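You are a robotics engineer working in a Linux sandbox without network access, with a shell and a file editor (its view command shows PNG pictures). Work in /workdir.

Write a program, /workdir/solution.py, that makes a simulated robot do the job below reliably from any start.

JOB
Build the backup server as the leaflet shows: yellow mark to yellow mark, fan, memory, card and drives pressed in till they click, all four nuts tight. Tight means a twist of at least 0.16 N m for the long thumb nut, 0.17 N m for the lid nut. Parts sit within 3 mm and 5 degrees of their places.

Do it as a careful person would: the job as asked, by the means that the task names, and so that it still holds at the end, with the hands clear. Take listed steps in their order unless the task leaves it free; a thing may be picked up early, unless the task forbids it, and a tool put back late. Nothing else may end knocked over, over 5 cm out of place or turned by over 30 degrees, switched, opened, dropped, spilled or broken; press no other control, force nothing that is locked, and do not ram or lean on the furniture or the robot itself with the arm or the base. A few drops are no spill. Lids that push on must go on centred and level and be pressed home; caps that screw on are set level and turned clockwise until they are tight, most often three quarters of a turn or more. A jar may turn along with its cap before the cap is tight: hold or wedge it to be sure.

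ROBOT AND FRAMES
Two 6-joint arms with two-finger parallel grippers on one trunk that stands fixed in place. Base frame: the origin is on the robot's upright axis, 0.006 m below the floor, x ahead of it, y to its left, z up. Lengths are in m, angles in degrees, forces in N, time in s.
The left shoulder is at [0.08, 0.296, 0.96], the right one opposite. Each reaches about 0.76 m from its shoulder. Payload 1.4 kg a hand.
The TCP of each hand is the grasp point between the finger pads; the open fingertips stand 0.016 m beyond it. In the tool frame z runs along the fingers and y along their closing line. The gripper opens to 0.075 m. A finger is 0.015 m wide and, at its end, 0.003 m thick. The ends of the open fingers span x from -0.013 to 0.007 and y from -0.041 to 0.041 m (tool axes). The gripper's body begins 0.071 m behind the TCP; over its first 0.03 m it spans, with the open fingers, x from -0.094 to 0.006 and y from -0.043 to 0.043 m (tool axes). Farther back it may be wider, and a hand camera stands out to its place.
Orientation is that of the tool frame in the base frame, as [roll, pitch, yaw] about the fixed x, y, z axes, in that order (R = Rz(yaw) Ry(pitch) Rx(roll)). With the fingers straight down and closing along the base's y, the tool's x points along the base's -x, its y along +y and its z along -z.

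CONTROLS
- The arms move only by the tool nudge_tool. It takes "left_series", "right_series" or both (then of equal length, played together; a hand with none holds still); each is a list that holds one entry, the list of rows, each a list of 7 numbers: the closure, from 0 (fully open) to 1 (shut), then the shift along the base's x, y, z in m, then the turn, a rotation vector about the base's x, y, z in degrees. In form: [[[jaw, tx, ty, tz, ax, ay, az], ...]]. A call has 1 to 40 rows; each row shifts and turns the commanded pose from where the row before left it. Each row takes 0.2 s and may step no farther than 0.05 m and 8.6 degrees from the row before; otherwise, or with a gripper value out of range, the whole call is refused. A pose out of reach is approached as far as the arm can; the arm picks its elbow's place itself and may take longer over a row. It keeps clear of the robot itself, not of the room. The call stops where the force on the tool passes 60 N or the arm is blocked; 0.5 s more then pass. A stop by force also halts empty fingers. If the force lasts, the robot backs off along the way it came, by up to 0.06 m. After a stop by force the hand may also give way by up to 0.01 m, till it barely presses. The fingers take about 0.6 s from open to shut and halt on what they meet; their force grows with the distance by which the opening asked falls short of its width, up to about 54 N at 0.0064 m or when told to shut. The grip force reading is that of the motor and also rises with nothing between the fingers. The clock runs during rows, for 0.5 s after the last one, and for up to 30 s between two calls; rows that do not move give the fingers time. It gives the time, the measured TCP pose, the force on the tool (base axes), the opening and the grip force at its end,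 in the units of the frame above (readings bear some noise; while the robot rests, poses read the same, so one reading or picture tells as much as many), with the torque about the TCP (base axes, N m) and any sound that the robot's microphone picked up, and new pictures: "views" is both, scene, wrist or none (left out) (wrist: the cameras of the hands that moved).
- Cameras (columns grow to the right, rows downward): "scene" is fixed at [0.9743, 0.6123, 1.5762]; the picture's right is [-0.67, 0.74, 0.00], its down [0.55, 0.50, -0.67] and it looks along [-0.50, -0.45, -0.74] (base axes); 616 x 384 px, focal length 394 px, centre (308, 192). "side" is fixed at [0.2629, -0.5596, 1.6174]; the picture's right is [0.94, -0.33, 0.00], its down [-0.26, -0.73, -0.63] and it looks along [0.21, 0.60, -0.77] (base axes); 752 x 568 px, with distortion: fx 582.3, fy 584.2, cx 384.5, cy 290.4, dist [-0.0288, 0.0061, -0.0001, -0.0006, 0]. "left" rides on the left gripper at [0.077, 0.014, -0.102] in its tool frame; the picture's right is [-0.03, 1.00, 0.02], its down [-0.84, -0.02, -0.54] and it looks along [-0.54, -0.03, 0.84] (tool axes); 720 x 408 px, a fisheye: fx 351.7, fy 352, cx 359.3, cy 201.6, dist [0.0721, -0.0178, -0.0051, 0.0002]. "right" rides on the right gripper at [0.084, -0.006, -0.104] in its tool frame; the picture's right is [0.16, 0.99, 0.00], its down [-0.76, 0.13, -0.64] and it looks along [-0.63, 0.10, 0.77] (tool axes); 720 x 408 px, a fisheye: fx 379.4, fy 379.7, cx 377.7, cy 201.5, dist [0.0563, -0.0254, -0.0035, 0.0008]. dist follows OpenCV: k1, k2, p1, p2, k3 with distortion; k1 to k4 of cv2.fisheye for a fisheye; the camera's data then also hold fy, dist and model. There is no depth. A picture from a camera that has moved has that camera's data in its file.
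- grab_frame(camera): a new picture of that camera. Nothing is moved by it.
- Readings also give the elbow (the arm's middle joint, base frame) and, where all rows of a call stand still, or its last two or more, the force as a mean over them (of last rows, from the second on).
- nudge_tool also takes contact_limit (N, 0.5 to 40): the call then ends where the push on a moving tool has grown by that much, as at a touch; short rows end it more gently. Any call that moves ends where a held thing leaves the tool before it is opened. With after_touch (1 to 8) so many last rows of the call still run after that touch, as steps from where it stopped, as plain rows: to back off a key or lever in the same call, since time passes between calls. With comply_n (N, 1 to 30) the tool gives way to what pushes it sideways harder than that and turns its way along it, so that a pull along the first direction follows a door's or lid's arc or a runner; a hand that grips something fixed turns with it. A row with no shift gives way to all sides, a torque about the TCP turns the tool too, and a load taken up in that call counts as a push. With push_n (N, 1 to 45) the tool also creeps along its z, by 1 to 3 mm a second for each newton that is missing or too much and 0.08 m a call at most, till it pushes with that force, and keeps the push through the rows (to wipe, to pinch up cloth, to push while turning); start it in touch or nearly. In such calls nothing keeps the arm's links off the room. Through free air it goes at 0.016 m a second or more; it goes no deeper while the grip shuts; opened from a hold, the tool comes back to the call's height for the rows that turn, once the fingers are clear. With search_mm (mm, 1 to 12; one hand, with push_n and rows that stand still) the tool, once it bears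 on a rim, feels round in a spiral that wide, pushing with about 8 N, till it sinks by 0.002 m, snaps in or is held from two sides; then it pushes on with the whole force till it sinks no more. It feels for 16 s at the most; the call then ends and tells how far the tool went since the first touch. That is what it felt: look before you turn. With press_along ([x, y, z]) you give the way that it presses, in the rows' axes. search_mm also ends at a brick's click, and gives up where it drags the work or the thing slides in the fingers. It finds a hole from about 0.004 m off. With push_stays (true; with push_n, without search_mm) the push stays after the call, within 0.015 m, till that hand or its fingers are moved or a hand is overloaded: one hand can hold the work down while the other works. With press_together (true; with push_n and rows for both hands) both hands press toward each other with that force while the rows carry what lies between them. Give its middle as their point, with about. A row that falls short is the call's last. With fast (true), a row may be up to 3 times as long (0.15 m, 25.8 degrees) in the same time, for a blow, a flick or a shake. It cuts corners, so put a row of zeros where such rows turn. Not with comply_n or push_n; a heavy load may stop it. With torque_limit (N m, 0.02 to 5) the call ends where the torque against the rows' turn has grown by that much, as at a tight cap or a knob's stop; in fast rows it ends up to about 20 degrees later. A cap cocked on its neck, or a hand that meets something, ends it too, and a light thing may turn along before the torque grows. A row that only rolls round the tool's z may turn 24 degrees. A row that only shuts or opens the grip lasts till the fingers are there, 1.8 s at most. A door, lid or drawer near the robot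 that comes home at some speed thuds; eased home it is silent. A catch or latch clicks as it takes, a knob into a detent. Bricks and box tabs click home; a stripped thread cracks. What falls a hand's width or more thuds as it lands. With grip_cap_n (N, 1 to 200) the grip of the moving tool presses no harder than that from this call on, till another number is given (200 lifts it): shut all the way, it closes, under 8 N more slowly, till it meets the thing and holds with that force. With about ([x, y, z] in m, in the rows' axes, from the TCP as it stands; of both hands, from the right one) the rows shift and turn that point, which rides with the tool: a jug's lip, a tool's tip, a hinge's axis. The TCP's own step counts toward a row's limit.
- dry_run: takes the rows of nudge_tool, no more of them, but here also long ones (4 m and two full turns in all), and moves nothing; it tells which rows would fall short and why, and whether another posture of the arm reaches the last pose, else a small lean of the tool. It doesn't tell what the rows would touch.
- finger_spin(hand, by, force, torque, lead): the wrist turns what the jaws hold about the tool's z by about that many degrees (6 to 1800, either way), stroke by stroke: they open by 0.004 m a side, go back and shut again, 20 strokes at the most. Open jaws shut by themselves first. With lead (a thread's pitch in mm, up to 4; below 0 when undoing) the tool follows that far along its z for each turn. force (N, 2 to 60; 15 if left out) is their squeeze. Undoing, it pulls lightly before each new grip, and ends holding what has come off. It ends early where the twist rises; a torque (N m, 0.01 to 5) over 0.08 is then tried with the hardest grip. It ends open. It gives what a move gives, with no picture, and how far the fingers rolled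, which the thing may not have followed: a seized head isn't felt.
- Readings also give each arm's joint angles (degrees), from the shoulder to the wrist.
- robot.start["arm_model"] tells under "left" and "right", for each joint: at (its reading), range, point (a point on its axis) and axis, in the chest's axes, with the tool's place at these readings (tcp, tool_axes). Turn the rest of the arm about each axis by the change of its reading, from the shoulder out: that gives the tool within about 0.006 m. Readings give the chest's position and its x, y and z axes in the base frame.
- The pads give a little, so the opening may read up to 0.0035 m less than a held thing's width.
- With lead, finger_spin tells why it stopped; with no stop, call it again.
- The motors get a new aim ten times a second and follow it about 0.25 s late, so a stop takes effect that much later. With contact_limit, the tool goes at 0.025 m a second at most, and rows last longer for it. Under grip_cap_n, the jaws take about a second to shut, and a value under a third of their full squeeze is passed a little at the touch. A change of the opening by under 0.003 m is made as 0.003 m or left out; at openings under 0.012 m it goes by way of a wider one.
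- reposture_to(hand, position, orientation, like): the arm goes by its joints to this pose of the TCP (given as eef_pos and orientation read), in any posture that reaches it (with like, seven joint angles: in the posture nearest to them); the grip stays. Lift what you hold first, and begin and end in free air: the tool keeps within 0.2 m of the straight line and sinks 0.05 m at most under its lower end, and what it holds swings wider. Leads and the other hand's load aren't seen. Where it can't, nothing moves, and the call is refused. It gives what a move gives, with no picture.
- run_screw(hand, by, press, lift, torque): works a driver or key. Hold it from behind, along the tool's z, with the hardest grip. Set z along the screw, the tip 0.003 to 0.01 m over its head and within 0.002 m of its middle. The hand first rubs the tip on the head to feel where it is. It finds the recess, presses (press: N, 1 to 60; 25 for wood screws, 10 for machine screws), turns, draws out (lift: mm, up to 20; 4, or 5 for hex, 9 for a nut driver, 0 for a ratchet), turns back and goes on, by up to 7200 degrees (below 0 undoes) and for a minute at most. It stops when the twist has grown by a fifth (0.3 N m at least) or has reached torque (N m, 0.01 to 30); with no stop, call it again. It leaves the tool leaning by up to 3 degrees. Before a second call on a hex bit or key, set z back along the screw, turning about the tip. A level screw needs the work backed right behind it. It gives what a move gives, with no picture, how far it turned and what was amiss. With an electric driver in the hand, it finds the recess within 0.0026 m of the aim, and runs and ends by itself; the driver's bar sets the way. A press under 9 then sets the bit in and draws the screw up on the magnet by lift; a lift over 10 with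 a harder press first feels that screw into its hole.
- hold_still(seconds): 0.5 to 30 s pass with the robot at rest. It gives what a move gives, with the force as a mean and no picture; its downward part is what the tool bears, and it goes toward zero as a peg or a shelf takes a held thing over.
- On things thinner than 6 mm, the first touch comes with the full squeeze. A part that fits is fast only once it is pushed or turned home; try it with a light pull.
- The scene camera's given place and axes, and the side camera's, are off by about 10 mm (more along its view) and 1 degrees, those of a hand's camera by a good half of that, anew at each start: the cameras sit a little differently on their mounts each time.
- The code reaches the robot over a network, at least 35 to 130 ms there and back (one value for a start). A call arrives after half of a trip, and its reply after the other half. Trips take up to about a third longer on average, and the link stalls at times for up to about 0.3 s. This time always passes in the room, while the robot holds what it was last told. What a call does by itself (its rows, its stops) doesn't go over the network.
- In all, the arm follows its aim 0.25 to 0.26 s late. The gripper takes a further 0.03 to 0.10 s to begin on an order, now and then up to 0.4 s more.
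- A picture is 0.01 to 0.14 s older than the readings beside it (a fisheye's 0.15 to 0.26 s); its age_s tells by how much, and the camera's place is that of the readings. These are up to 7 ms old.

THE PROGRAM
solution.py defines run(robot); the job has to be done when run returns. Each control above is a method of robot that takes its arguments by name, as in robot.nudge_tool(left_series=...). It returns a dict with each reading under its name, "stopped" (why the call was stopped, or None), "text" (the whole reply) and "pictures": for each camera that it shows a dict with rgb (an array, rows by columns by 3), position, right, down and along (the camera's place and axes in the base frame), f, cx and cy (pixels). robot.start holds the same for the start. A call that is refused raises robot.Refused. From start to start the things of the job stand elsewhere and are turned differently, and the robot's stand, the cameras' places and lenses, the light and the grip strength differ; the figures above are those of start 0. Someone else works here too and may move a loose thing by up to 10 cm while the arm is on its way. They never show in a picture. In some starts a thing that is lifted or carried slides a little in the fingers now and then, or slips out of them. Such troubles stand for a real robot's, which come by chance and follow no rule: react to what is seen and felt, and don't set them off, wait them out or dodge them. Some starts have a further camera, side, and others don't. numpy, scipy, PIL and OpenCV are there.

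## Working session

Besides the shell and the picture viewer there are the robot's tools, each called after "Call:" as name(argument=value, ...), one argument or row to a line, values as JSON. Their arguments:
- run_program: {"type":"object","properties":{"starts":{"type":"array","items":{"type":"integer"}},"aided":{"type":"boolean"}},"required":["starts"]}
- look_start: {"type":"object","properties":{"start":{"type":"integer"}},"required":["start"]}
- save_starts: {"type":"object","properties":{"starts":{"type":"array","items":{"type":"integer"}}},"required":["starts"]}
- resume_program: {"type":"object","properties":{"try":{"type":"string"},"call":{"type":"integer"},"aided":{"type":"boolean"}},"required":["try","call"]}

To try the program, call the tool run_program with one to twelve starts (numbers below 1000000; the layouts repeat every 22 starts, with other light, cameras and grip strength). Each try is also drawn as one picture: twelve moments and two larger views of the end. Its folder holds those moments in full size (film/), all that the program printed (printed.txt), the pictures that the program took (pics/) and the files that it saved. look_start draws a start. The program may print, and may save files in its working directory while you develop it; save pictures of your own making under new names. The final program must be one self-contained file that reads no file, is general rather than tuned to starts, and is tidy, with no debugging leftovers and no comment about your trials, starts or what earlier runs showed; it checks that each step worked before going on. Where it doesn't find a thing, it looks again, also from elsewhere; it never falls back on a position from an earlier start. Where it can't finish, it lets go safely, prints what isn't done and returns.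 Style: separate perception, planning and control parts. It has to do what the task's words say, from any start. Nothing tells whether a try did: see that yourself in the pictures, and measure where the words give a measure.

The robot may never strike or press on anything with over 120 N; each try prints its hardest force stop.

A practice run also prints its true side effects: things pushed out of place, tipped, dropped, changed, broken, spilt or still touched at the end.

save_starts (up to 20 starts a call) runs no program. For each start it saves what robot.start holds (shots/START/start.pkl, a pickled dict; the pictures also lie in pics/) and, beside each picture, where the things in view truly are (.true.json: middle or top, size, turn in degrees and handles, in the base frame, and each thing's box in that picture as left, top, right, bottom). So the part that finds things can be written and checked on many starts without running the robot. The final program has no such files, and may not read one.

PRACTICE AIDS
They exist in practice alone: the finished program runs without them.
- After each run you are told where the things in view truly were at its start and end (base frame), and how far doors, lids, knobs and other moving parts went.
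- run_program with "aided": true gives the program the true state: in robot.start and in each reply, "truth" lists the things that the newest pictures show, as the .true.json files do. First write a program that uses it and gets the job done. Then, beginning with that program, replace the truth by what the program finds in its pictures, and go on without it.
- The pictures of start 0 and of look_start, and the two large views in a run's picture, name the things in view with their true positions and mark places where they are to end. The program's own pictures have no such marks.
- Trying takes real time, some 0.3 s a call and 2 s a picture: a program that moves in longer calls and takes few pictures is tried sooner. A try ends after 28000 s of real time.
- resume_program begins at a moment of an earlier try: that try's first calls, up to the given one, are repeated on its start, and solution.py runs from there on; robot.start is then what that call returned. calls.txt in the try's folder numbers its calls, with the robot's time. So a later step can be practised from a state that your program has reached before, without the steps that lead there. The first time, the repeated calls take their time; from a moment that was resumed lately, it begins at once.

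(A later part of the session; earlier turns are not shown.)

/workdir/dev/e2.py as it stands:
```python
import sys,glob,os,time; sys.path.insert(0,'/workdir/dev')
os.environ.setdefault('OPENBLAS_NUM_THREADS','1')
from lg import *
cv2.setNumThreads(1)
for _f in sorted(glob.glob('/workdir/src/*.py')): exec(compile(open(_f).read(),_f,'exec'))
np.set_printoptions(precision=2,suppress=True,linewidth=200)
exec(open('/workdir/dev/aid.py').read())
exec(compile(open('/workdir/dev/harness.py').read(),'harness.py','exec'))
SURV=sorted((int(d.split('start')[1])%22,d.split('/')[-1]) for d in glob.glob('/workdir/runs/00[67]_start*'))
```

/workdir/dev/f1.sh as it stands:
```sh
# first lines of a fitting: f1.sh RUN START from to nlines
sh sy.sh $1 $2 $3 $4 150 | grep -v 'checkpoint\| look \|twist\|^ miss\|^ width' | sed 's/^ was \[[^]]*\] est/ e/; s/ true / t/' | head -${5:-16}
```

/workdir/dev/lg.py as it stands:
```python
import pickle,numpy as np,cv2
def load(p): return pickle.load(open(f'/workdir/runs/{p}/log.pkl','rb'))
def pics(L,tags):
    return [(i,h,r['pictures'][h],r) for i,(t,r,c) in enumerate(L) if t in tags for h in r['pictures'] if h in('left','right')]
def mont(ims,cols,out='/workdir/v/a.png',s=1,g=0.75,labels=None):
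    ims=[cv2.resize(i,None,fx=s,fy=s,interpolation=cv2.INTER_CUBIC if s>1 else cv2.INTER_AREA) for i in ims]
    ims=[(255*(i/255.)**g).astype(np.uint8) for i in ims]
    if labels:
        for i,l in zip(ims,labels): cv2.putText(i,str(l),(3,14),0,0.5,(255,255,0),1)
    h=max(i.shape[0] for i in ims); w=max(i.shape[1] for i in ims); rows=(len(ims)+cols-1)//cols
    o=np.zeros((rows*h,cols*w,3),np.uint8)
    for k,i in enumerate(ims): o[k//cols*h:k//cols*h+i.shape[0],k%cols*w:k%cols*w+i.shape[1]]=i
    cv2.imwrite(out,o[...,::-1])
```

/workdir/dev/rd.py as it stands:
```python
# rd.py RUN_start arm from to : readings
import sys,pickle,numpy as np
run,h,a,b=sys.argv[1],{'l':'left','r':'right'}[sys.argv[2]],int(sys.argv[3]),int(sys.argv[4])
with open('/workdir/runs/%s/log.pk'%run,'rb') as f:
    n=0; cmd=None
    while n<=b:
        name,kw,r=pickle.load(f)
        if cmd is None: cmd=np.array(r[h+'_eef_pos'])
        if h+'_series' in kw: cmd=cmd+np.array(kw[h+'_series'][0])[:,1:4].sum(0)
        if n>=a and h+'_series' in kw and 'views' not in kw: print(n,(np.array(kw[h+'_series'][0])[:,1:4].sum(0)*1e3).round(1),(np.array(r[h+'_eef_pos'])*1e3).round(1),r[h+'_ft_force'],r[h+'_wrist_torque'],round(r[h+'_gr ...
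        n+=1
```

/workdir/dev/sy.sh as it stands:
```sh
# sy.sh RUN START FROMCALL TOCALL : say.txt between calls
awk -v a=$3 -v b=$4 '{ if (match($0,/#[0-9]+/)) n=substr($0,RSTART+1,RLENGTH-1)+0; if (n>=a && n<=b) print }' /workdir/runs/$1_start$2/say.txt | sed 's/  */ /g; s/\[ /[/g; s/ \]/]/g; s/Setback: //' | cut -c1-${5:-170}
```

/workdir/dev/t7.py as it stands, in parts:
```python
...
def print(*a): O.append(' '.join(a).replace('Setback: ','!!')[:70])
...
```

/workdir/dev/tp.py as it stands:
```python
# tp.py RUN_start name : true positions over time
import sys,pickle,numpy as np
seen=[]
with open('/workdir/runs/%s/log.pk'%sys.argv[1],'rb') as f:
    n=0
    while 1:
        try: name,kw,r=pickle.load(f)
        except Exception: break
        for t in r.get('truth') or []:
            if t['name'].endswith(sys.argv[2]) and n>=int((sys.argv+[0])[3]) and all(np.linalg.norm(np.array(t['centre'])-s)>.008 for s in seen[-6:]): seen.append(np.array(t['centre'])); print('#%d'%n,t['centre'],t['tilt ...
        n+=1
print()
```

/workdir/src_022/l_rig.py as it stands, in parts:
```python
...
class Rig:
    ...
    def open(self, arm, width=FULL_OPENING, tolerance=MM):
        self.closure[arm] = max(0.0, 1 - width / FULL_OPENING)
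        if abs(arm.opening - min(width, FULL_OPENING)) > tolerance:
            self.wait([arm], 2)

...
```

```bash
cd /workdir && cat src/o_fitting.py src/p_nuts.py
```

```text
# =============================================================================
# Control: fitting a part into its seat
# =============================================================================

TOUCH = 3.0
WEDGED = 3.2 * MM
MOST_BIAS = np.repeat([2 * MM, np.radians(2)], 3)


def offset(place=(0, 0, 0), spin=(0, 0, 0)):
    return np.r_[place, spin].astype(float)


def star_strokes(first, count, radius):
    """Aims that criss-cross a growing circle and turn a part of that radius to and fro."""
    for k in range(first, first + count):
        reach = min(1 + 0.15 * k, 3.2) * MM
        yield offset(reach * turn(Z, 153 * k)[:3, 0], 0.4 * reach * np.sin(1.9 * k) / radius * Z)


class Fitting:
    """A part that goes with a hand, and its seat. Offsets are steps from home, in the frame's axes."""

    def __init__(self, hands, arm, part, seat, twin):
        self.hands, self.rig, self.scene = hands, hands.rig, hands.scene
        self.arm, self.part, self.seat, self.twin = arm, part, seat, twin
        self.entered = seat.entered * MM * self.scene.scale
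        self.radius = norm(part.kind.model.corners[:, :2]).max()
        self.across = unit(np.cross(Z, seat.slot))
        self.watchers = [arm]

    @property
    def depth(self):
        """The height at which the part can first touch, or the fingertips if they reach below it."""
        return self.seat.depth * MM * self.scene.scale - min(0, carry(inverse(self.part.local), BLADE_CORNERS)[:, 2].min() + MM)

    @property
    def is_fast(self):
        """Whether the part sits so fast that lifting it would lift the frame."""
        beside = self.part.kind in THIN and abs(self.offset()[:3] @ self.across) > 3.7 * MM
        return self.seat.clicks and (self.rig.clicked or self.part.kind in ON_EDGE and self.is_below(WEDGED, 7 * MM) and not beside)

    def is_below(self, height, play):
        return self.offset()[2] < height and norm(self.offset()[:2]) < play

    def offset(self):
        return step_between(self.twin, inverse(self.scene.seat_pose(self.seat)) @ self.part.pose)

    def tool_at(self, aim, height):
        return self.scene.seat_pose(self.seat) @ shift(z=height) @ stepped(self.twin, aim) @ inverse(self.part.local)

    def miss(self, aim):
        """How far the part is beside an aim, at its worse end."""
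        step = self.offset() - aim
        return norm(step[:2]) + (0 if self.part.kind.round else 0.7 * self.radius * abs(step[5]))

    def look(self):
        """Tells whether both the part and the server were seen."""
        self.part.loosen(self.arm.slip(0.15))
        self.arm.tool.loosen(doubt((1, 1, 1.6), 0.4))
        self.scene.frame.loosen(doubt((0.2, 0.2, 0), (0, 0, 0.1)))
        try:
            return self.hands.view_server(self.watchers, self.part)
        except Lost:
            return False

    def post_watcher(self):
        """Brings the other hand's camera to the side of the seat."""
        skin, other = self.part.kind.model.skin, self.scene.other(self.arm)
        foot = thinned(skin[skin[:, 2] < skin[:, 2].min() + MM], self.radius / 2)
        foot = (foot + MM * (unit(foot * (1, 1, 0)) - Z)) * self.scene.scale
        posted = self.hands.watch(other, carry(shift(z=self.depth + 5 * MM) @ self.scene.seat_pose(self.seat) @ self.twin, foot))
        self.watchers = [self.arm, other] if posted else [self.arm]

    def come_over(self):
        low = self.tool_at(offset(), self.depth + 0.01)
        self.rig.travel(self.arm, raised(self.arm, low, 0.008 + 0.1 * self.radius, 0.2))
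        self.post_watcher()
        self.part.loosen(self.arm.slip(0.7))

    def hover(self, height, tolerance):
        """Holds the part that high over its seat, looking and correcting till it is seen to be there."""
        for _ in range(4):
            if not (self.look() or self.hands.view_server(self.watchers, self.part)):
                raise Setback(f'the {self.part.kind.name} cannot be seen over its seat')
            uneven = abs(self.offset()[2] - height) + self.radius * norm(self.offset()[3:5])
            if self.miss(offset()) < tolerance and uneven < 2 * tolerance + 1.5 * MM:
                return
            self.rig.settle(self.arm, self.tool_at(offset(), height), 0.6 * tolerance, 4)
        if norm(self.offset()[:3] - height * Z) > tolerance + 6 * MM:
            raise Setback(f'the {self.part.kind.name} does not come over its seat')

    def touch_down(self, aim, height):
        """Lowers the part till it bears lightly on what is at that height."""
        self.rig.lead({self.arm: [self.tool_at(aim, height - 2 * MM)]}, 0.003)
        self.bear(aim, -TOUCH * Z)

    def land(self):
        self.hover(self.depth + 7 * MM + 0.05 * self.radius, 3 * MM)
        self.hover(self.depth + 2 * MM + 0.015 * self.radius, MM)
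        self.touch_down(offset(), self.depth)

    def bear(self, aim, force):
        """Leads the part to an offset at its present height, where it presses with a force (the frame's axes)."""
        pose = self.tool_at(aim, self.offset()[2])
        self.rig.lead({self.arm: [pose]}, 0.004, self.scene.frame.pose[:3, :3] @ force, self.part.pose[:3, 3])

    def rub(self, strokes, until):
        """Slides the part about till it has sunk to a height, with as much drag as its friction needs and a light push."""
        drag, push, bias, farthest = 0.6, TOUCH, offset(), max(6 * MM, norm(self.offset()[:2]) + 2 * MM)
        for aim in strokes:
            here = self.offset()
            if here[2] < until or norm(here[:2]) > farthest:
                return
            way = unit((aim - here)[:3] * (1, 1, 0))
            self.bear(aim + bias, drag * way - push * Z)
            push = np.clip(push + 0.4 * (TOUCH - self.arm.force[2]), 2, 8)
            miss = (aim - self.offset())[:3] * (1, 1, 0)
            drag = np.clip(drag + 0.15 * miss @ way / MM, 0, 2.2)
            bias = np.clip(bias + offset(0.3 * miss), -2.5 * MM, 2.5 * MM)

    def sink(self):
        """Takes the part, once it has entered, as far down as it goes under a light push."""
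        heights, push = [np.inf, self.offset()[2]], (2.6 if self.part.kind in THIN else 1.5) * TOUCH
        for k in range(14):
            self.bear(self.offset() * (0.7, 0.7, 0, 0, 0, 0.5), 0.5 * turn(Z, 153 * k)[:3, 0] - push * Z)
            heights.append(self.offset()[2])
            if heights[-3] - heights[-1] < 0.7 * MM:
                return

    def feel(self, low_enough):
        """Rubs the part about on the mouth of its seat, looking now and then, and tells whether it has gone in."""
        play = (4 if self.part.kind in ON_EDGE or self.part.kind.round else 2.2) * MM
        for first in 0, 6, 12:
            self.rub([offset(), *star_strokes(first, 6, self.radius)], self.entered)
            if self.is_below(self.entered, 6 * MM) or self.part.kind in THIN and self.is_below(self.depth, 2 * MM):
                self.sink()
            self.look()
            if self.is_fast or self.is_below(low_enough, play):
                return True
            if not self.is_below(np.inf, 6 * MM) or self.is_below(self.entered, np.inf):
                break
        return False

    def enter(self):
        """Gets the part into its seat; where it doesn't go, lifts it and begins anew. A slot's mouth may be tight."""
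        for attempt in range(4):
            self.land()
            if self.feel(self.entered + 0.5 * MM * attempt * (self.part.kind in THIN)):
                return
            self.rig.lead({self.arm: [shift(z=self.depth + 0.014 - self.offset()[2]) @ self.arm.tool.pose]}, 0.005)
        raise Setback(f'the {self.part.kind.name} does not go into its seat')

    def centre(self, aim, tolerance):
        """Lifts the part off and sets it on again till it is seen to bear where it is aimed, across its slot."""
        bias, along = offset(), offset(unit(np.array(self.seat.slot)))
        for _ in range(4):
            aim = aim * (1 - along) + along * self.offset() * self.is_below(self.entered, 4 * MM)
            if self.miss(aim) > tolerance:
                height = max(self.offset()[2], self.entered - 2 * MM)
                self.rig.lead({self.arm: [self.arm.tool.pose, shift(z=height + 4 * MM - self.offset()[2]) @ self.arm.tool.pose]}, 0.004)
                self.rig.settle(self.arm, self.tool_at(aim + bias, height + 3 * MM), 0.5 * MM)
                if self.miss(aim + bias) < 1.5 * MM:
                    self.touch_down(aim + bias, height)
                self.look()
                bias = np.clip(bias + 0.6 * (aim - self.offset()) * (1, 1, 0, 0, 0, 1), -MOST_BIAS, MOST_BIAS)

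    def straighten(self):
        """Sets the part upright in its slot, where it has room to lean."""
        bias = offset()
        for _ in range(3):
            if norm(self.offset()[3:5]) > np.radians(2):
                self.bear(bias, -TOUCH * Z)
                self.look()
                bias -= 0.6 * np.clip(self.offset(), -0.1, 0.1) * (0, 0, 0, 1, 1, 0)

    def press(self):
        if self.hands.press_on(self.arm, carry(self.arm.tool.pose, PADS)):
            self.hands.park(self.scene.other(self.arm))
            self.hands.press_on(self.arm, carry(self.arm.tool.pose, PADS))
            self.post_watcher()
        self.part.loosen(self.arm.slip(0.6))
        self.look()

    def press_in(self):
        """Presses the part in till it clicks or stands safely; where it doesn't go, tries a little to either side."""
        thin = self.part.kind in THIN
        for aside, tolerance in zip((0, 1.3, -1.3, 0, 2.2, -2.2), (1.8, 1, 1, 1, 1, 1)):
            if thin and not self.is_fast:
                self.centre(offset(aside * MM * self.across), tolerance * MM)
                if not self.is_below(self.depth + 0.3 * MM, 4 * MM):
                    break
            if not self.rig.clicked:
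                self.press()
            if thin and self.is_fast:
                self.straighten()
            if self.rig.clicked or (self.is_fast and aside < 0 if thin else self.offset()[2] < self.entered):
                return
        raise Setback(f'the {self.part.kind.name} does not go into its slot')

    def lay(self):
        """Stands the fingertips on the rim of the seat, so that the part between them can drop in."""
        self.land()
        for _ in range(4):
            self.look()
            if norm(self.offset()[:2]) < 0.5 * MM:
                return
            self.rub([offset()] * 3, -np.inf)


# =============================================================================
# Control: running a nut down its stud
# =============================================================================

PITCH = 0.8 * MM
RUNNING_GRIP = 25
# Twists in N m as read, with the wrist's own friction: where a nut begins to resist, what it has to
# withstand bout after bout while the fingers slip round it, and what it has to withstand but once.
SNUG, FIRM, TIGHT = 0.16, 0.22, 0.36


class Spanner:
    """A hand that turns a nut clockwise, stroke by stroke. Its angles count about the stud."""

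    def __init__(self, hands, nut, seat):
        self.hands, self.rig, self.scene = hands, hands.rig, hands.scene
        self.nut, self.seat = nut, seat
        self.hold, self.angles = widest_stroke(self.scene, nut, seat)
        self.arm, self.bearing = self.hold.arm, 7
        self.height = self.seen_height()

    @property
    def grip_point(self):
        return carry(self.arm.tool.pose @ inverse(self.hold.pose), np.array(self.nut.kind.pinches[0].middle) * MM)

    def seen_height(self):
        return (inverse(self.scene.seat_pose(self.seat)) @ self.nut.pose)[2, 3]

    def tool_at(self, angles):
        return self.scene.seat_pose(self.seat) @ shift(z=max(self.height, 0)) @ turn(Z, angles) @ self.hold.pose

    def twist(self, angles, push, **options):
        """Turns through the angles, bearing down, and gives the twist (N m) that is left against it."""
        self.rig.lead({self.arm: self.tool_at(angles)}, 0.04, -push * Z, self.grip_point, **options)
        return self.arm.torque[2]

    def grip(self, force):
        self.rig.shut(self.arm, force)
        if abs(self.arm.opening - self.hold.width) > 4.5 * MM:
            raise Setback(f'the fingers have missed the {self.nut.kind.name}')

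    def swing_back(self, angles):
        self.rig.open(self.arm, self.hold.width + PICK_SPREAD)
        self.rig.lead({self.arm: self.tool_at(angles)}, 0.04, fast=True)
        self.rig.settle(self.arm, self.tool_at(self.angles[0]), 1.5 * MM, 2)

    def stroke(self):
        """Grips lightly, turns as far as the hand can, and lets go. Gives the twist that was met."""
        self.grip(RUNNING_GRIP)
        met = self.twist(self.angles[1:], 2.5, fast=True)
        self.height -= 0.8 * PITCH * np.ptp(self.angles) / 360
        self.swing_back(self.angles[::-1])
        return met

    def come_on(self):
        self.hands.park(self.scene.other(self.arm))
        self.rig.travel(self.arm, self.tool_at(self.angles[0]) @ shift(z=-APPROACH), self.hold.width + PICK_SPREAD)
        self.hands.view_server([self.arm], self.nut)
        self.height = self.seen_height()
        for back in 0.7 * APPROACH, 0:
            self.rig.settle(self.arm, self.tool_at(self.angles[0]) @ shift(z=-back), MM, 2)

    def bout(self):
        """Twists a little at a time with the hardest grip, while the nut is neither loose nor tight, and gives the twist met.

        The hand bears down so that the frame stays put, and harder the next time if that has turned along."""
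        self.grip(FULL_GRIP)
        met, places, frame, stood = [], [], self.scene.frame, self.scene.frame.pose
        for angle in np.unique(np.minimum((3, 5, 8, 12, 20, 30, 45, 60), np.ptp(self.angles))):
            met.append(self.twist(self.angles[:1] - angle, self.bearing))
            places.append(self.grip_point[:2])
            dragged = norm(places[-1] - places[0]) > 5 * MM
            if dragged or np.mean([0, *met][-2:]) > (TIGHT if angle < 20 else FIRM) or len(met) > 3 and max(met[-2:]) < SNUG:
                break
        self.rig.lead({self.arm: [self.arm.tool.pose]}, 0.04)
        self.swing_back(self.angles[0] - np.linspace(angle, 0, 3))
        if max(met) > SNUG:
            frame.loosen(ON_TABLE * (1 if dragged else 0.02))
            self.hands.view_server([self.arm])
            self.rig.settle(self.arm, self.tool_at(self.angles[0]), MM, 2)
            self.bearing = min(self.bearing + 6 * (separation(stood, frame.pose, 0.1) > 7 * MM), 19)
        return np.mean(met[-2:])

    def run_down(self):
        """Turns the nut till it is tight, or has had many more turns than its stud calls for."""
        self.come_on()
        snug, bouts, tight = self.height < 3 * MM, [], False
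        for _ in range(30 + int(2 * self.seat.depth * MM / PITCH * 360 / np.ptp(self.angles))):
            bouts = bouts + [self.bout()] if snug else []
            snug = (max(bouts[-2:]) if snug else self.stroke()) > SNUG
            tight = bool(bouts) and (bouts[-1] > TIGHT or len(bouts) > 6 and np.mean(bouts[-5:]) > FIRM or len(bouts) > 15)
            if tight:
                break
        self.hands.withdraw(self.arm)
        return tight
```

```bash
cd /workdir/dev && sh f1.sh 022 162 985 1106 60; python tp.py 022_start162 "lid nut" | tr ';' '\n' | awk '{n=substr($1,2)+0; if(n>1000) printf "%s;",$0}' | cut -c1-900
```

```text
* => nut est 0.3 -0.2 0.6 t[-0.6 0.2 -0.6 -10. 0.] click False
* STEP 12 lid nut
* pick #1007 nut r(lean 10 off 1 wedge 0) slant 9
 #1022 nudge_tool stopped in row 5 (right hand): the held thing left the tool; the commanded pose is now the measured one | 
!! #1022 stopped in row 5 (right hand): the held thing left the tool.
* survey #1045 scale 1.036
* pick #1045 nut r(lean 10 off 1 wedge 0) slant 9
 lift 0 32
 in hand [-0.3 0.1 0.2 0.7 0.6 -0.2]
 vantage True el 35 d 0.34 apart 74 cpu 0.8
 e [1.2 3.8 30. 0. -0.6 0.7] t[1.8 3.6 30.3 -159. 1.]
 e [1.5 3.6 13.9 0.6 -0.1 -0.2] t[0.7 0.7 18.7 -160. 1.]
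 e [0.3 -1.5 17.6 -4.3 2.9 -0.3] t[-1.4 -3. 23.5 -160. 1.]
 e [0.5 -1.7 17.3 -4.5 3. -0.4] t[-1.4 -3. 23.5 -160. 1.]
 e [7.3 -12.5 7. -2.1 -1. -0.] t[3.7 -14.9 13.9 -159. 5.]
 e [3.4 -6.1 14. -0.9 -0. 1.3] t[1.1 -8.9 19.7 -159. 5.]
 e [-0.2 -0.8 13.9 0. -1.1 0.] t[-2.5 -3.9 19.7 -161. 6.]
 strokes 4 z 5.2 3.2 2.9 2.9
 e [0.6 3.1 -0.5 0.2 0.4 -0.2] t[-4.3 -1.9 10. -161. 5.]
 #1096 nudge_tool None | heard: thud
 vantage True el 22 d 0.40 apart 96 cpu 0.6
 vantage True el 35 d 0.19 apart 112 cpu 0.2
!! #1104 the lid nut has not stayed in its seat.
 #1059 [0.394, -0.331, 0.78] 0; #1061 [0.515, -0.086, 0.873] 1; #1064 [0.52, -0.085, 0.864] 0; #1066 [0.517, -0.089, 0.855] 2; #1074 [0.53, -0.087, 0.864] 4; #1076 [0.539, -0.08, 0.863] 5; #1076 [0.323, 0.151, 0.842] 0; #1077 [0.534, -0.083, 0.857] 5; #1084 [0.525, -0.088, 0.857] 5; #1096 [0.595, -0.018, 0.742] 85;
```

```bash
cd /workdir/dev && sh sy.sh 022 162 1007 1097 190 | grep -v checkp; python rd.py 022_start162 r 1017 1024 | cut -c1-140; ls ../runs/022_start162/o_10[5-9]* | xargs -n1 basename | tr '\n' ' '
```

```text
 #1007 look l:frame 0.53/45 d2.3 l:lid 0.94/202 d2.0 l:nut 0.84/92 d1.8
* => nut est 0.3 -0.2 0.6 true [-0.6 0.2 -0.6 -10. 0.] click False
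* STEP 12 lid nut
* pick #1007 nut r(lean 10 off 1 wedge 0) slant 9
 #1010 look r:board 1.00/108 d1.0 r:nut 0.84/97 d3.9
 #1015 look r:nut 0.90/99 d1.2
 miss [-1. -0.1 -1.2 0.1 0.1 0.1]
 width 21.8/22.9 50.8
 #1022 nudge_tool stopped in row 5 (right hand): the held thing left the tool; the commanded pose is now the measured one | 
!! #1022 stopped in row 5 (right hand): the held thing left the tool.
 #1025 look MISS nut
 #1026 look r:nut 0.53/95 d21.8
* survey #1045 scale 1.036
* pick #1045 nut r(lean 10 off 1 wedge 0) slant 9
 #1048 look r:board 1.00/129 d0.7 r:nut 0.88/100 d1.2
 #1053 look r:nut 0.87/99 d0.6
 miss [0.1 -0.2 0.4 -0. 0. -0.3]
 width 21.5/22.9 51.1
 lift 0 32
 #1060 look r:nut 0.88/76 d0.4
 in hand [-0.3 0.1 0.2 0.7 0.6 -0.2]
 vantage True el 35 d 0.34 apart 74 cpu 0.8
 #1063 look l:frame 0.68/28 d4.3 r:lid 0.99/263 d6.5 l:lid 0.51/386 d0.4 r:nut 0.89/74 d0.3
 was [-0.4 2.9 28.3] est [1.2 3.8 30. 0. -0.6 0.7] true [1.8 3.6 30.3 -159. 1.]
 #1068 look r:frame 0.53/115 d3.2 l:frame 0.70/28 d0.2 r:lid 0.99/224 d1.8 l:lid 0.96/383 d4.2 r:nut 0.94/70 d0.1 l:nut 0.63/23 d4.3
 was [-0.3 -1. 19.] est [1.5 3.6 13.9 0.6 -0.1 -0.2] true [0.7 0.7 18.7 -160. 1.]
 #1072 look l:frame 0.61/29 d4.5 r:lid 0.97/202 d5.1 l:lid 0.98/386 d2.5 r:nut 0.94/72 d4.2 l:nut 0.56/47 d6.1
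 was [-0.5 -0.5 18.8] est [0.3 -1.5 17.6 -4.3 2.9 -0.3] true [-1.4 -3. 23.5 -160. 1.]
 #1073 look l:frame 0.63/28 d0.3 r:lid 1.00/205 d0.8 l:lid 0.98/386 d0.5 r:nut 0.94/72 d4.8 l:nut 0.52/50 d5.9
 was [0.3 -1.5 17.6] est [0.5 -1.7 17.3 -4.5 3. -0.4] true [-1.4 -3. 23.5 -160. 1.]
 #1078 look l:frame 0.61/26 d4.7 r:lid 0.96/140 d5.3 l:lid 0.98/380 d3.2 r:nut 0.91/71 d2.1 l:nut 0.55/49 d4.0
 was [6.7 -13.1 8.1] est [7.3 -12.5 7. -2.1 -1. -0.] true [3.7 -14.9 13.9 -159. 5.]
 #1083 look l:frame 0.76/26 d0.4 l:lid 1.00/384 d0.3 r:lid 0.92/169 d1.1 r:nut 0.77/63 d2.7
 was [3.3 -6.5 12.6] est [3.4 -6.1 14. -0.9 -0. 1.3] true [1.1 -8.9 19.7 -159. 5.]
 #1088 look r:frame 0.52/110 d1.8 l:frame 0.66/26 d0.3 l:lid 0.99/385 d0.2 r:lid 0.92/183 d1.3 r:nut 0.76/73 d2.8
 was [-0.5 -0.4 13.9] est [-0.2 -0.8 13.9 0. -1.1 0.] true [-2.5 -3.9 19.7 -161. 6.]
 strokes 4 z 5.2 3.2 2.9 2.9
 #1094 look l:frame 0.57/24 d0.2 l:lid 0.98/381 d0.1 r:lid 0.92/162 d1.6 r:nut 0.86/71 d1.6 l:nut 0.52/69 d18.1
 was [-1.4 1.9 2.9] est [0.6 3.1 -0.5 0.2 0.4 -0.2] true [-4.3 -1.9 10. -161. 5.]
 #1096 nudge_tool None | heard: thud
1017 [-0.7 -1.7 -1.1] [ 400.3 -333.1  755.3] [-3.9, 1.9, 2.9] [-0.11, 0.03, -0.01] 41.7
1018 [ 0.3 -0.4  1.2] [ 400.4 -332.6  754.8] [1.5, -0.3, 0.3] [-0.11, 0.03, -0.02] 41.7
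1019 [ 0.2 -0.9  1.8] [ 400.  -332.8  755. ] [0.8, 0.7, -0.4] [-0.06, -0.01, -0.01] 41.7
1020 [ 0.6 -1.   1.5] [ 399.5 -333.7  755.2] [-0.8, 1.5, -0.2] [-0.05, -0.05, -0.02] 41.7
1021 [0. 0. 0.] [ 399.9 -334.1  756. ] [0.5, 0.1, -0.7] [-0.01, -0.02, 0.02] 21.8
1022 [-0.1  0.1 37.2] [ 399.4 -333.7  783.6] [0.6, 0.3, 0.0] [0.02, 0.01, 0.0] 0.0
1024 [-0.   0.3 35.2] [ 398.5 -333.2  815.2] [0.2, -0.2, -1.4] [-0.02, -0.05, 0.0] 0.0
o_1053r.jpg o_1060r.jpg o_1063l.jpg o_1063r.jpg o_1068l.jpg o_1068r.jpg o_1072l.jpg o_1072r.jpg o_1073l.jpg o_1073r.jpg o_1078l.jpg o_1078r.jpg o_1083l.jpg o_1083r.jpg o_1088l.jpg o_1088r.jpg o_108r.jpg o_1094l.jpg o_1094r.jpg 
```

```bash
cd /workdir/dev && grep -n "def mont" -A12 *.py | head -20; grep -n "def overlay" -A16 harness.py | head -30; python - <<'E'
from lg import *
from PIL import Image
ims=[np.array(Image.open('/workdir/runs/022_start162/o_%s.jpg'%n)) for n in ('1068l','1068r','1088l','1094l')]
print([i.shape for i in ims])
mont(ims,2,s=1)
E
```

```text
lg.py:5:def mont(ims,cols,out='/workdir/v/a.png',s=1,g=0.75,labels=None):
lg.py-6-    ims=[cv2.resize(i,None,fx=s,fy=s,interpolation=cv2.INTER_CUBIC if s>1 else cv2.INTER_AREA) for i in ims]
lg.py-7-    ims=[(255*(i/255.)**g).astype(np.uint8) for i in ims]
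lg.py-8-    if labels:
lg.py-9-        for i,l in zip(ims,labels): cv2.putText(i,str(l),(3,14),0,0.5,(255,255,0),1)
lg.py-10-    h=max(i.shape[0] for i in ims); w=max(i.shape[1] for i in ims); rows=(len(ims)+cols-1)//cols
lg.py-11-    o=np.zeros((rows*h,cols*w,3),np.uint8)
lg.py-12-    for k,i in enumerate(ims): o[k//cols*h:k//cols*h+i.shape[0],k%cols*w:k%cols*w+i.shape[1]]=i
lg.py-13-    cv2.imwrite(out,o[...,::-1])
[(816, 1440, 3), (816, 1440, 3), (816, 1440, 3), (816, 1440, 3)]
```

View /workdir/v/a.png

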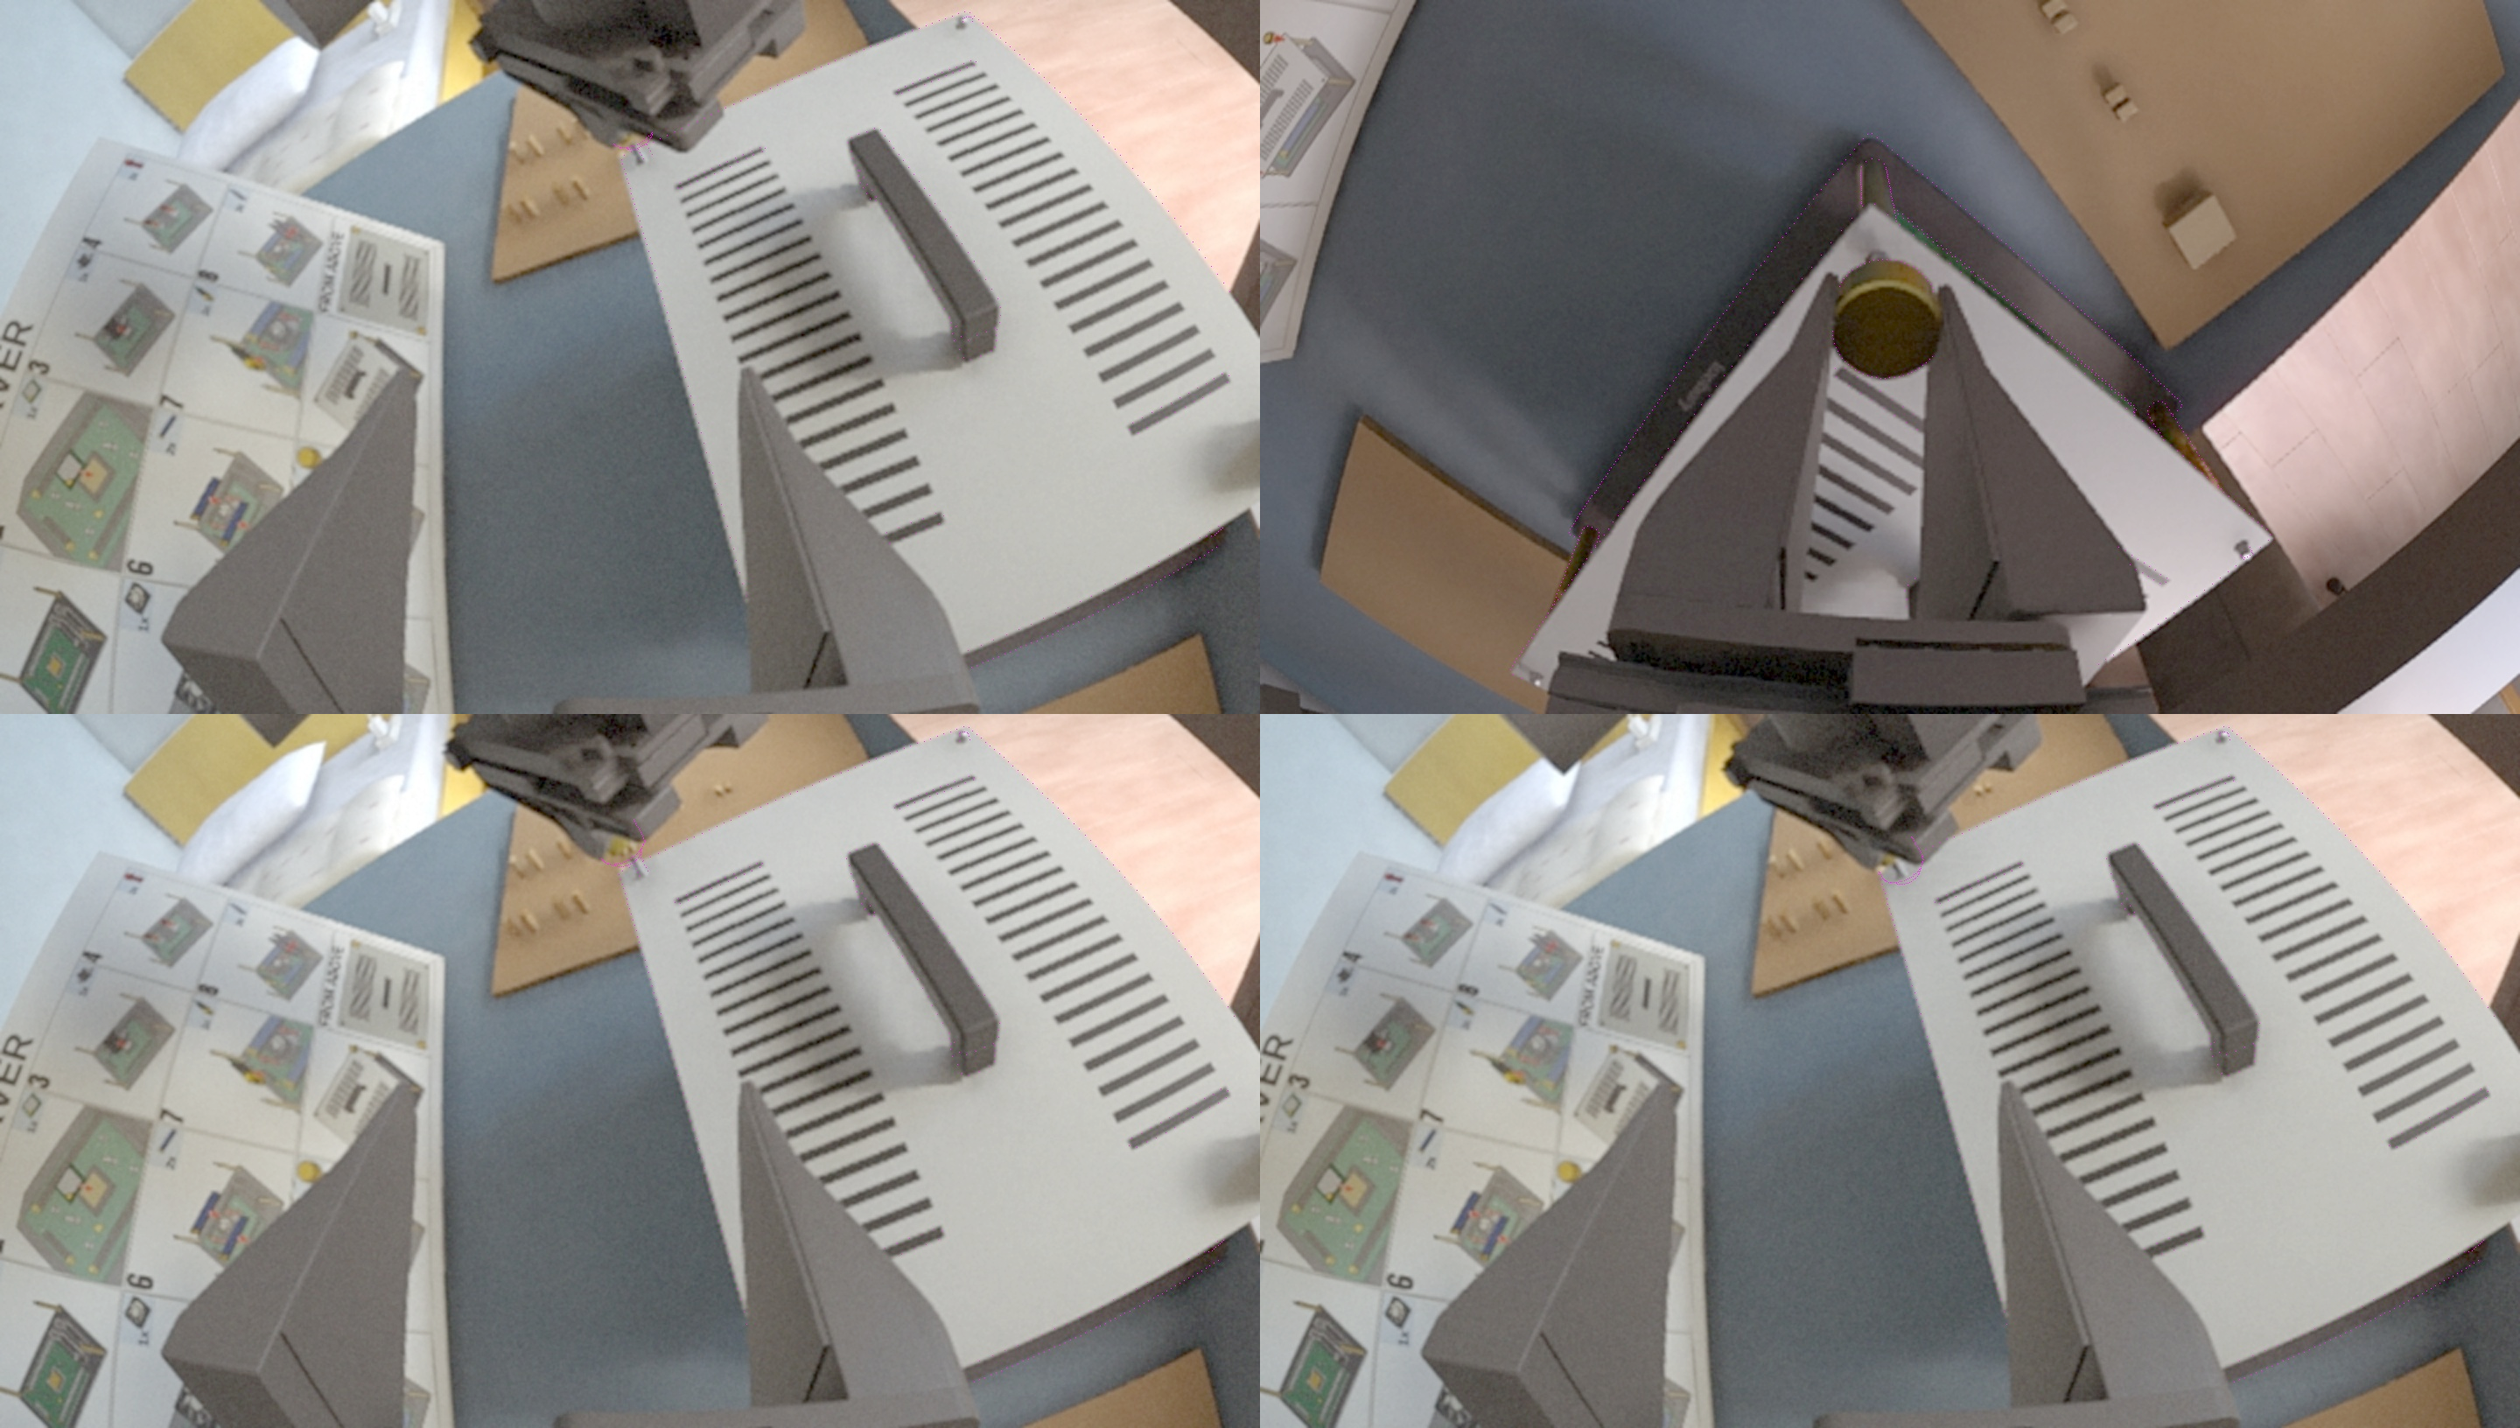

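```bash
cd /workdir/dev && sed -n 142,160p ../src/b_models.py; sh sy.sh 022 163 815 1062 170 | grep -v 'checkp\|twist' | sed -E 's/[lr]:(frame|lid) [0-9./]+ d[0-9.]+ //g; s/^ was \[[^]]*\] est/ e/' | tr '\n' '|' | sed 's/| e/ e/g' | tr '|' '\n' | cut -c1-130
```

```text
SEATS = [Seat(PROCESSOR, (-20, 0, 18), 2.5, 5),
         Seat(SINK, (-20, 0, 22.4), 14.5, 10),
         *(Seat(THUMB_NUT, (-20 + a * 44, 0, 26.5), 11, 8.3) for a in SIDES),
         Seat(FAN, (-20, 0, 43.4), 4, 2.8, True),
         *(Seat(MEMORY, (-20, a * 60, 13.4), 8.6, 7.3, True, (66.5, 0, 0)) for a in SIDES),
         Seat(CARD, (-103, 0, 13.4), 8.6, 7.3, True, (0, 20, 0)),
         *(Seat(DRIVE, (x, 0, 12), 30, 24, True, (0, 50, 0)) for x in (72, 102)),
         Seat(LID, (0, 0, 96), 13, 3),
         *(Seat(LID_NUT, (a * 120, a * 88, 100), 9.6, 6) for a in SIDES)]
STAGES = COOLING, SLOTS, BAYS, CLOSING = SEATS[:5], SEATS[5:8], SEATS[8:10], SEATS[10:]

FULL_OPENING = 0.075
FINGER_REACH = 16 * MM
PADS, FINGERTIPS = 0.008 * Z, FINGER_REACH * Z
BLADE_CORNERS = np.array([(5.9, 0, 16), (-4.7, 0, 16), (-18.5, 0, 3.7)]) * MM


@lru_cache(maxsize=None)
def hand_model(side, opening):
 #816 look l:nut 0.83/77 d0.9 r:nut 0.52/48 d6.3 e [0.8 0.2 14.2 -0.4 -0.1 0.1] true [-0.2 -0.8 19.7 4. 77.]
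 #817 look l:nut 0.82/79 d0.9 r:nut 0.52/48 d5.1 e [0.8 0.5 14.2 0.9 -0.2 0.3] true [-0.2 -0.8 19.7 4. 77.]
 strokes 7 z 7.5 7.6 7.5 7.4 7.1 7.2 6.7
 #826 look l:nut 0.94/75 d1.1 r:nut 0.77/57 d2.1 e [-4.5 -5.5 8.4 -0.9 0.9 3.1] true [-5.2 -6.8 12.2 7. 79.]
 #828 look l:nut 0.88/78 d1.5 e [-4.7 -6. 20.9 0.3 0.5 3.5] true [-5.3 -7.9 27.3 7. 79.]
 #831 look l:nut 0.96/77 d0.8 r:nut 0.79/38 d6.2 e [0.3 1. 17.4 0.3 0.2 -0.2] true [-0.2 -0.8 21.9 3. 80.]
 #832 look l:nut 0.98/78 d1.2 r:nut 0.76/38 d9.2 e [0.3 1.1 17.3 0.7 0.1 -0.] true [-0.2 -0.8 21.9 3. 80.]
 #837 look l:nut 0.86/80 d1.3 r:nut 0.54/42 d4.5 e [-0.2 0. 10.2 2.1 0.6 0.6] true [-0.3 -1.9 14.3 3. 81.]
 strokes 8 z 8.5 8.6 8.7 9.1 8.4 8.3 8.3 8.4
 #847 look l:nut 0.86/90 d3.0 r:nut 0.52/51 d2.7 e [0.3 0.7 10.5 1.6 4.9 0.1] true [0.9 -0.9 13.3 2. 83.]
 strokes 7 z 10.0 10.0 9.5 9.2 9.0 9.2 8.9
 #855 look l:nut 0.81/71 d2.3 r:nut 0.67/52 d1.9 e [-1.2 -2.5 9.9 -2.9 -1.8 5.] true [-1.6 -3.9 13.3 12. 86.]
 strokes 7 z 9.5 9.2 9.2 8.6 9.1 8.1 8.9
 #863 look l:nut 0.88/74 d1.2 r:nut 0.79/58 d2.7 e [1.4 0.7 10.8 0.8 -2.1 6.7] true [0.8 -2. 13.3 14. 84.]
 #865 look l:nut 0.79/78 d1.5 r:nut 0.81/51 d5.9 e [1.4 1.6 18.4 1.2 -2.9 7.] true [0.9 -0.9 21.9 14. 84.]
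 #866 look l:nut 0.79/80 d1.4 r:nut 0.91/50 d6.9 e [1.5 1.6 18.3 1.2 -3.1 7.3] true [0.9 -0.9 21.9 14. 84.]
 #870 look l:nut 0.90/77 d1.7 r:nut 0.64/53 d2.8 e [0.1 -0.3 11. 0.7 -0.1 0.1] true [-0.3 -1.9 13.3 6. 84.]
 strokes 8 z 10.6 10.6 10.3 10.3 10.1 9.9 10.0 9.6
 #880 look l:nut 0.88/77 d1.2 r:nut 0.85/53 d2.8 e [1.5 -1.2 10.8 0.5 -0.6 0.3] true [0.7 -3.1 13.3 6. 85.]
 strokes 7 z 10.9 10.8 10.1 10.0 9.4 9.7 9.8
 #888 look l:nut 0.79/78 d1.5 r:nut 0.78/53 d6.7 e [-2.1 -2.6 10.5 -0.9 -0.1 4.4] true [-2.8 -4.9 13.3 9. 86.]
 strokes 1 z 9.9
 #890 look l:nut 0.88/75 d2.8 r:nut 0.79/46 d5.2 e [5.8 1.2 9.6 -2. -1.4 1.1] true [5.3 -0.3 12.2 6. 85.]
 #892 look l:nut 0.85/70 d1.4 e [7.7 2.2 21.8 -1.7 -1.1 1.8] true [7.5 0.6 26.2 6. 85.]
 #895 look l:nut 0.72/72 d0.5 e [0.9 -0.8 14.8 0.3 -0.4 0.1] true [0.8 -2. 18.7 5. 83.]
 #896 look l:nut 0.84/74 d2.4 r:nut 0.66/52 d5.5 e [1.4 -0.3 16.2 1.2 -2.7 0.7] true [0.8 -2. 18.7 5. 83.]
 #901 look l:nut 0.79/71 d1.9 e [0.7 -0.2 10.5 -0.9 1.6 -0.3] true [0.8 -2. 13.3 4. 84.]
 strokes 8 z 9.7 9.8 9.6 9.9 9.2 9.3 9.5 8.9
 #911 look l:nut 0.82/76 d2.2 r:nut 0.68/43 d4.7 e [-0.8 -2.7 9.9 -0.2 0.1 0.1] true [-1.6 -3.9 13.3 5. 84.]
 strokes 7 z 9.8 9.8 9.2 9.3 8.7 9.1 8.8
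 #919 look l:nut 0.81/66 d1.1 r:nut 0.74/57 d3.8 e [-0.3 -1.3 10.4 0.8 -0.1 4.4] true [-0.4 -2.9 13.3 9. 85.]
 strokes 7 z 10.2 9.6 9.9 9.4 9.5 8.6 9.2
 #927 look l:nut 0.85/71 d3.0 r:nut 0.66/57 d1.4 e [1.4 0.1 10.2 -2.4 -1.3 6.1] true [0.9 -0.9 13.3 9. 86.]
!! #928 the lid nut does not go into its seat.
 #930 look l:nut 0.88/75 d2.3
 vantage True el 35 d 0.29 apart 86 cpu 0.4
 #933 look l:nut 0.75/62 d2.2 e [1.7 -3.1 31. -0.7 0.9 -0.] true [1.6 -4.2 37. -55. 83.]
 #935 look l:nut 0.75/69 d0.8 e [-1.6 -0.7 17.8 0.1 0.6 -0.7] true [-1.4 -1.8 23. -55. 82.]
 #936 look l:nut 0.74/70 d1.4 e [-1.8 -0.8 17.6 0.1 1. -0.9] true [-1.4 -1.8 23. -55. 82.]
 #941 look l:nut 0.79/69 d1.7 e [2. 1.6 8.7 0.1 -0. 0.1] true [2.2 1.1 13.3 -53. 80.]
 #945 look l:nut 0.76/64 d1.5 e [-0. -0.4 12.2 -0.1 0.2 0.2] true [-0.2 -0.8 17.6 -53. 80.]
 strokes 8 z 7.8 7.8 7.8 7.9 7.3 7.5 7.0 7.2
 #955 look l:nut 0.79/67 d1.6 e [0.2 -2.9 7.7 -0.8 1. 0.1] true [0.5 -4.1 13.3 -54. 81.]
 strokes 7 z 7.6 7.5 7.4 7.4 7.2 7.8 6.6
 #963 look l:nut 0.74/68 d1.8 e [-1.9 -7.1 6.7 -1.5 1. 4.] true [-2. -8.2 12.2 -50. 81.]
 #965 look l:nut 0.67/67 d1.1 e [-1.4 -7.3 17.5 -1.1 0.7 4.1] true [-1. -8.3 24. -50. 81.]
 #968 look l:nut 0.68/68 d1.0 e [0.1 -0.1 16. 0.1 -0.1 -0.4] true [0.9 -0.9 23. -53. 80.]
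 #969 look l:nut 0.71/68 d1.0 e [0. -0.2 16.1 -0.1 -0. -0.5] true [0.9 -0.9 23. -53. 80.]
 #974 look l:nut 0.78/69 d1.1 e [-1.5 -0.9 9.7 -0.5 0.5 0.] true [-1.3 -0.7 15.4 -53. 80.]
 #978 look l:nut 0.77/66 d1.0 e [-0.1 -0.8 11.8 -0.3 0.1 0.1] true [0.9 -0.9 18.7 -53. 79.]
 strokes 8 z 6.9 6.8 6.9 6.9 6.4 6.7 6.3 6.6
 #988 look l:nut 0.69/69 d1.1 e [-0.6 -3.4 7.3 -1.1 1.3 0.3] true [-0.5 -4. 13.3 -53. 81.]
 strokes 7 z 7.0 7.0 6.8 7.0 7.0 7.4 7.0
 #996 look l:nut 0.67/68 d0.9 e [0.5 -1.7 7.1 -0.4 0.4 4.5] true [0.8 -2. 13.3 -48. 79.]
 strokes 3 z 6.8 6.8 6.0
 #1000 look l:nut 0.75/70 d1.0 e [-8.2 -1.6 5.6 -0.4 1.1 -2.9] true [-7.9 -2.1 12.2 -56. 80.]
 #1002 look l:nut 0.61/64 d0.3 r:nut 0.57/27 d0.1 e [-8.1 -1.3 17.5 0. 0.2 -3.] true [-7.8 -1.1 24. -56. 80.]
 #1005 look l:nut 0.66/63 d0.5 e [-1.2 0.9 16.4 1. 1. 0.3] true [-0.1 0.3 23. -53. 80.]
 #1006 look l:nut 0.67/65 d0.8 e [-1.3 0.8 16.4 1. 1.6 0.4] true [-0.1 0.3 23. -53. 80.]
 #1011 look l:nut 0.73/65 d0.9 e [0.3 -0.2 10.4 -0.1 0.4 -0.1] true [1. 0.2 16.5 -53. 79.]
 strokes 8 z 7.1 6.9 7.0 6.9 6.5 6.3 6.1 6.4
 #1021 look l:nut 0.71/67 d0.3 e [0.7 -0.9 7. -0.2 0.6 -0.2] true [2. -1. 13.3 -53. 79.]
 strokes 7 z 6.9 6.6 6.6 6.6 6.1 6.2 5.4
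 #1029 look l:nut 0.73/67 d1.3 e [-5.3 -6.8 5.5 -2.7 2.6 4.7] true [-4.1 -6.9 12.2 -48. 80.]
 #1031 look l:nut 0.65/64 d1.2 e [-6.1 -7.5 19.9 -2.6 2.5 4.7] true [-5.2 -6.8 28.4 -48. 80.]
 #1034 look MISS nut e [-0.4 -1.2 17.4 -0.2 0.1 -0.1] true [0.9 -0.9 25.1 -52. 76.]
 #1035 look l:nut 0.61/71 d1.7
 #1036 look l:nut 0.59/73 d0.4 e [-0.6 -0.1 18.1 2.3 3.1 0.3] true [0.9 -0.9 25.1 -52. 76.]
 #1041 look l:nut 0.62/64 d0.6 e [-0.9 -0.2 9.7 0. -0.3 0.1] true [-0.2 -0.8 16.5 -51. 75.]
 strokes 10 z 6.1 6.2 6.3 6.3 6.3 6.5 6.6 4.8 4.2 4.2
 #1053 look l:nut 0.74/64 d0.9 e [2. 1.4 5. -0.1 -0.3 -0.] true [2.2 1.1 11.1 -52. 75.]
 #1055 nudge_tool None 
 heard: thud
 #1056 nudge_tool None 
 heard: thud
 #1057 look MISS nut
 vantage True el 36 d 0.20 apart 101 cpu 0.1
 #1059 look MISS nut
 vantage True el 22 d 0.25 apart 110 cpu 0.2
 #1061 look MISS frame MISS nut
!! #1061 the lid nut has not stayed in its seat.
```

```bash
cd /workdir/dev && python tp.py 022_start163 "lid nut" | cut -c1-900; sh sy.sh 022 163 790 815 170 | grep -v 'checkp\|twist' | sed -E 's/[lr]:(frame|lid) [0-9./]+ d[0-9.]+ //g; s/^ was \[[^]]*\] est/ e/' | cut -c1-120;  cat ds.py
```

```text
#0 [0.458, 0.119, 0.749] 0; #0 [0.411, 0.131, 0.749] 0; #30 [0.455, 0.121, 0.782] 1; #32 [0.404, 0.359, 0.783] 2; #35 [0.408, 0.364, 0.77] 1; #36 [0.402, 0.363, 0.763] 1; #40 [0.408, 0.36, 0.758] 0; #774 [0.393, 0.366, 0.759] 85; #774 [0.411, 0.131, 0.749] 0; #809 [0.394, 0.366, 0.786] 86; #811 [0.303, 0.062, 0.872] 78; #814 [0.298, 0.066, 0.859] 77; #825 [0.305, 0.061, 0.852] 79; #861 [0.304, 0.069, 0.852] 84; #891 [0.297, 0.072, 0.865] 85; #891 [0.411, 0.131, 0.749] 0; #929 [0.297, 0.068, 0.899] 86; #931 [0.302, 0.067, 0.875] 83; #934 [0.3, 0.064, 0.862] 82; #994 [0.294, 0.064, 0.853] 79; #999 [0.301, 0.059, 0.852] 80; #1026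 [0.302, 0.069, 0.853] 79; #1026 [0.411, 0.131, 0.749] 0; #1055 [0.199, 0.096, 0.091] 83; #1056 [0.186, -0.208, 0.011] 85; #1112 [0.41, 0.131, 0.781] 0; #1114 [0.299, 0.066, 0.87] 1; #1124 [0.298, 0.065, 0.844] 5; 
 #792 look MISS sink
 e [-1.1 -0.3 -0.8 0.2 0.1 0.1] true [-1.2 -1. 0.4 -180. 0.]
 #796 look r:lid 0.83/310 d0.7
* => lid est 1.1 -0.7 0.2 true [-1.2 -1. 0.4 -180. 0.] click False
* STEP 11 lid nut
* pick #796 nut l(lean 0 off 0 wedge 0) slant 2
 #799 look l:board 0.99/139 d3.7 l:nut 0.69/102 d13.2
 #803 look l:nut 0.85/101 d0.9
 miss [-0.1 -0.1 0.7 -0. 0.3 0.3]
 width 20.4/20.2 52.5
 lift 0 27
 #810 look l:nut 0.89/79 d1.8
 in hand [1.4 -0.4 0.2 -1.2 -0.3 0.]
 vantage True el 23 d 0.29 apart 61 cpu 0.2
 #813 look l:nut 0.85/77 d2.0 r:nut 0.50/59 d1.5
 e [-2.7 -4.3 26.6 -0.9 -1.1 -0.2] true [-3.9 -4.7 33.8 3. 78.]
from e2 import *
def items(pat):
    for f in sorted(glob.glob('/workdir/ds/%s.pkl'%pat)):
        out,G=pickle.load(open(f,'rb'))
        for run,k,b,V,i,st,e in out:
            sc=pickle.loads(b); S=[]
            for a in sc.arms: a.grey=G[a.name]
            for h,v in V:
                si=Sight.__new__(Sight); si.scene,si.arm,si.view=sc,sc.arms[h=='right'],v; S.append(si)
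            yield run,k,sc,S,sc.parts[i],st,e
def crop(si,p,n=200):
    c=carry(inverse(si.arm.camera.pose),p.middle); x,y=si.view.project(c); r=int(np.clip(1.7*360*p.kind.model.radius/norm(c),40,200))
    return cv2.resize(cv2.getRectSubPix(dots(si,[p]),(2*r+1,2*r+1),(float(np.clip(round(x),0,719)),float(np.clip(round(y),0,407)))),(n,n),interpolation=cv2.INTER_AREA if 2*r>n else cv2.INTER_CUBIC)
```

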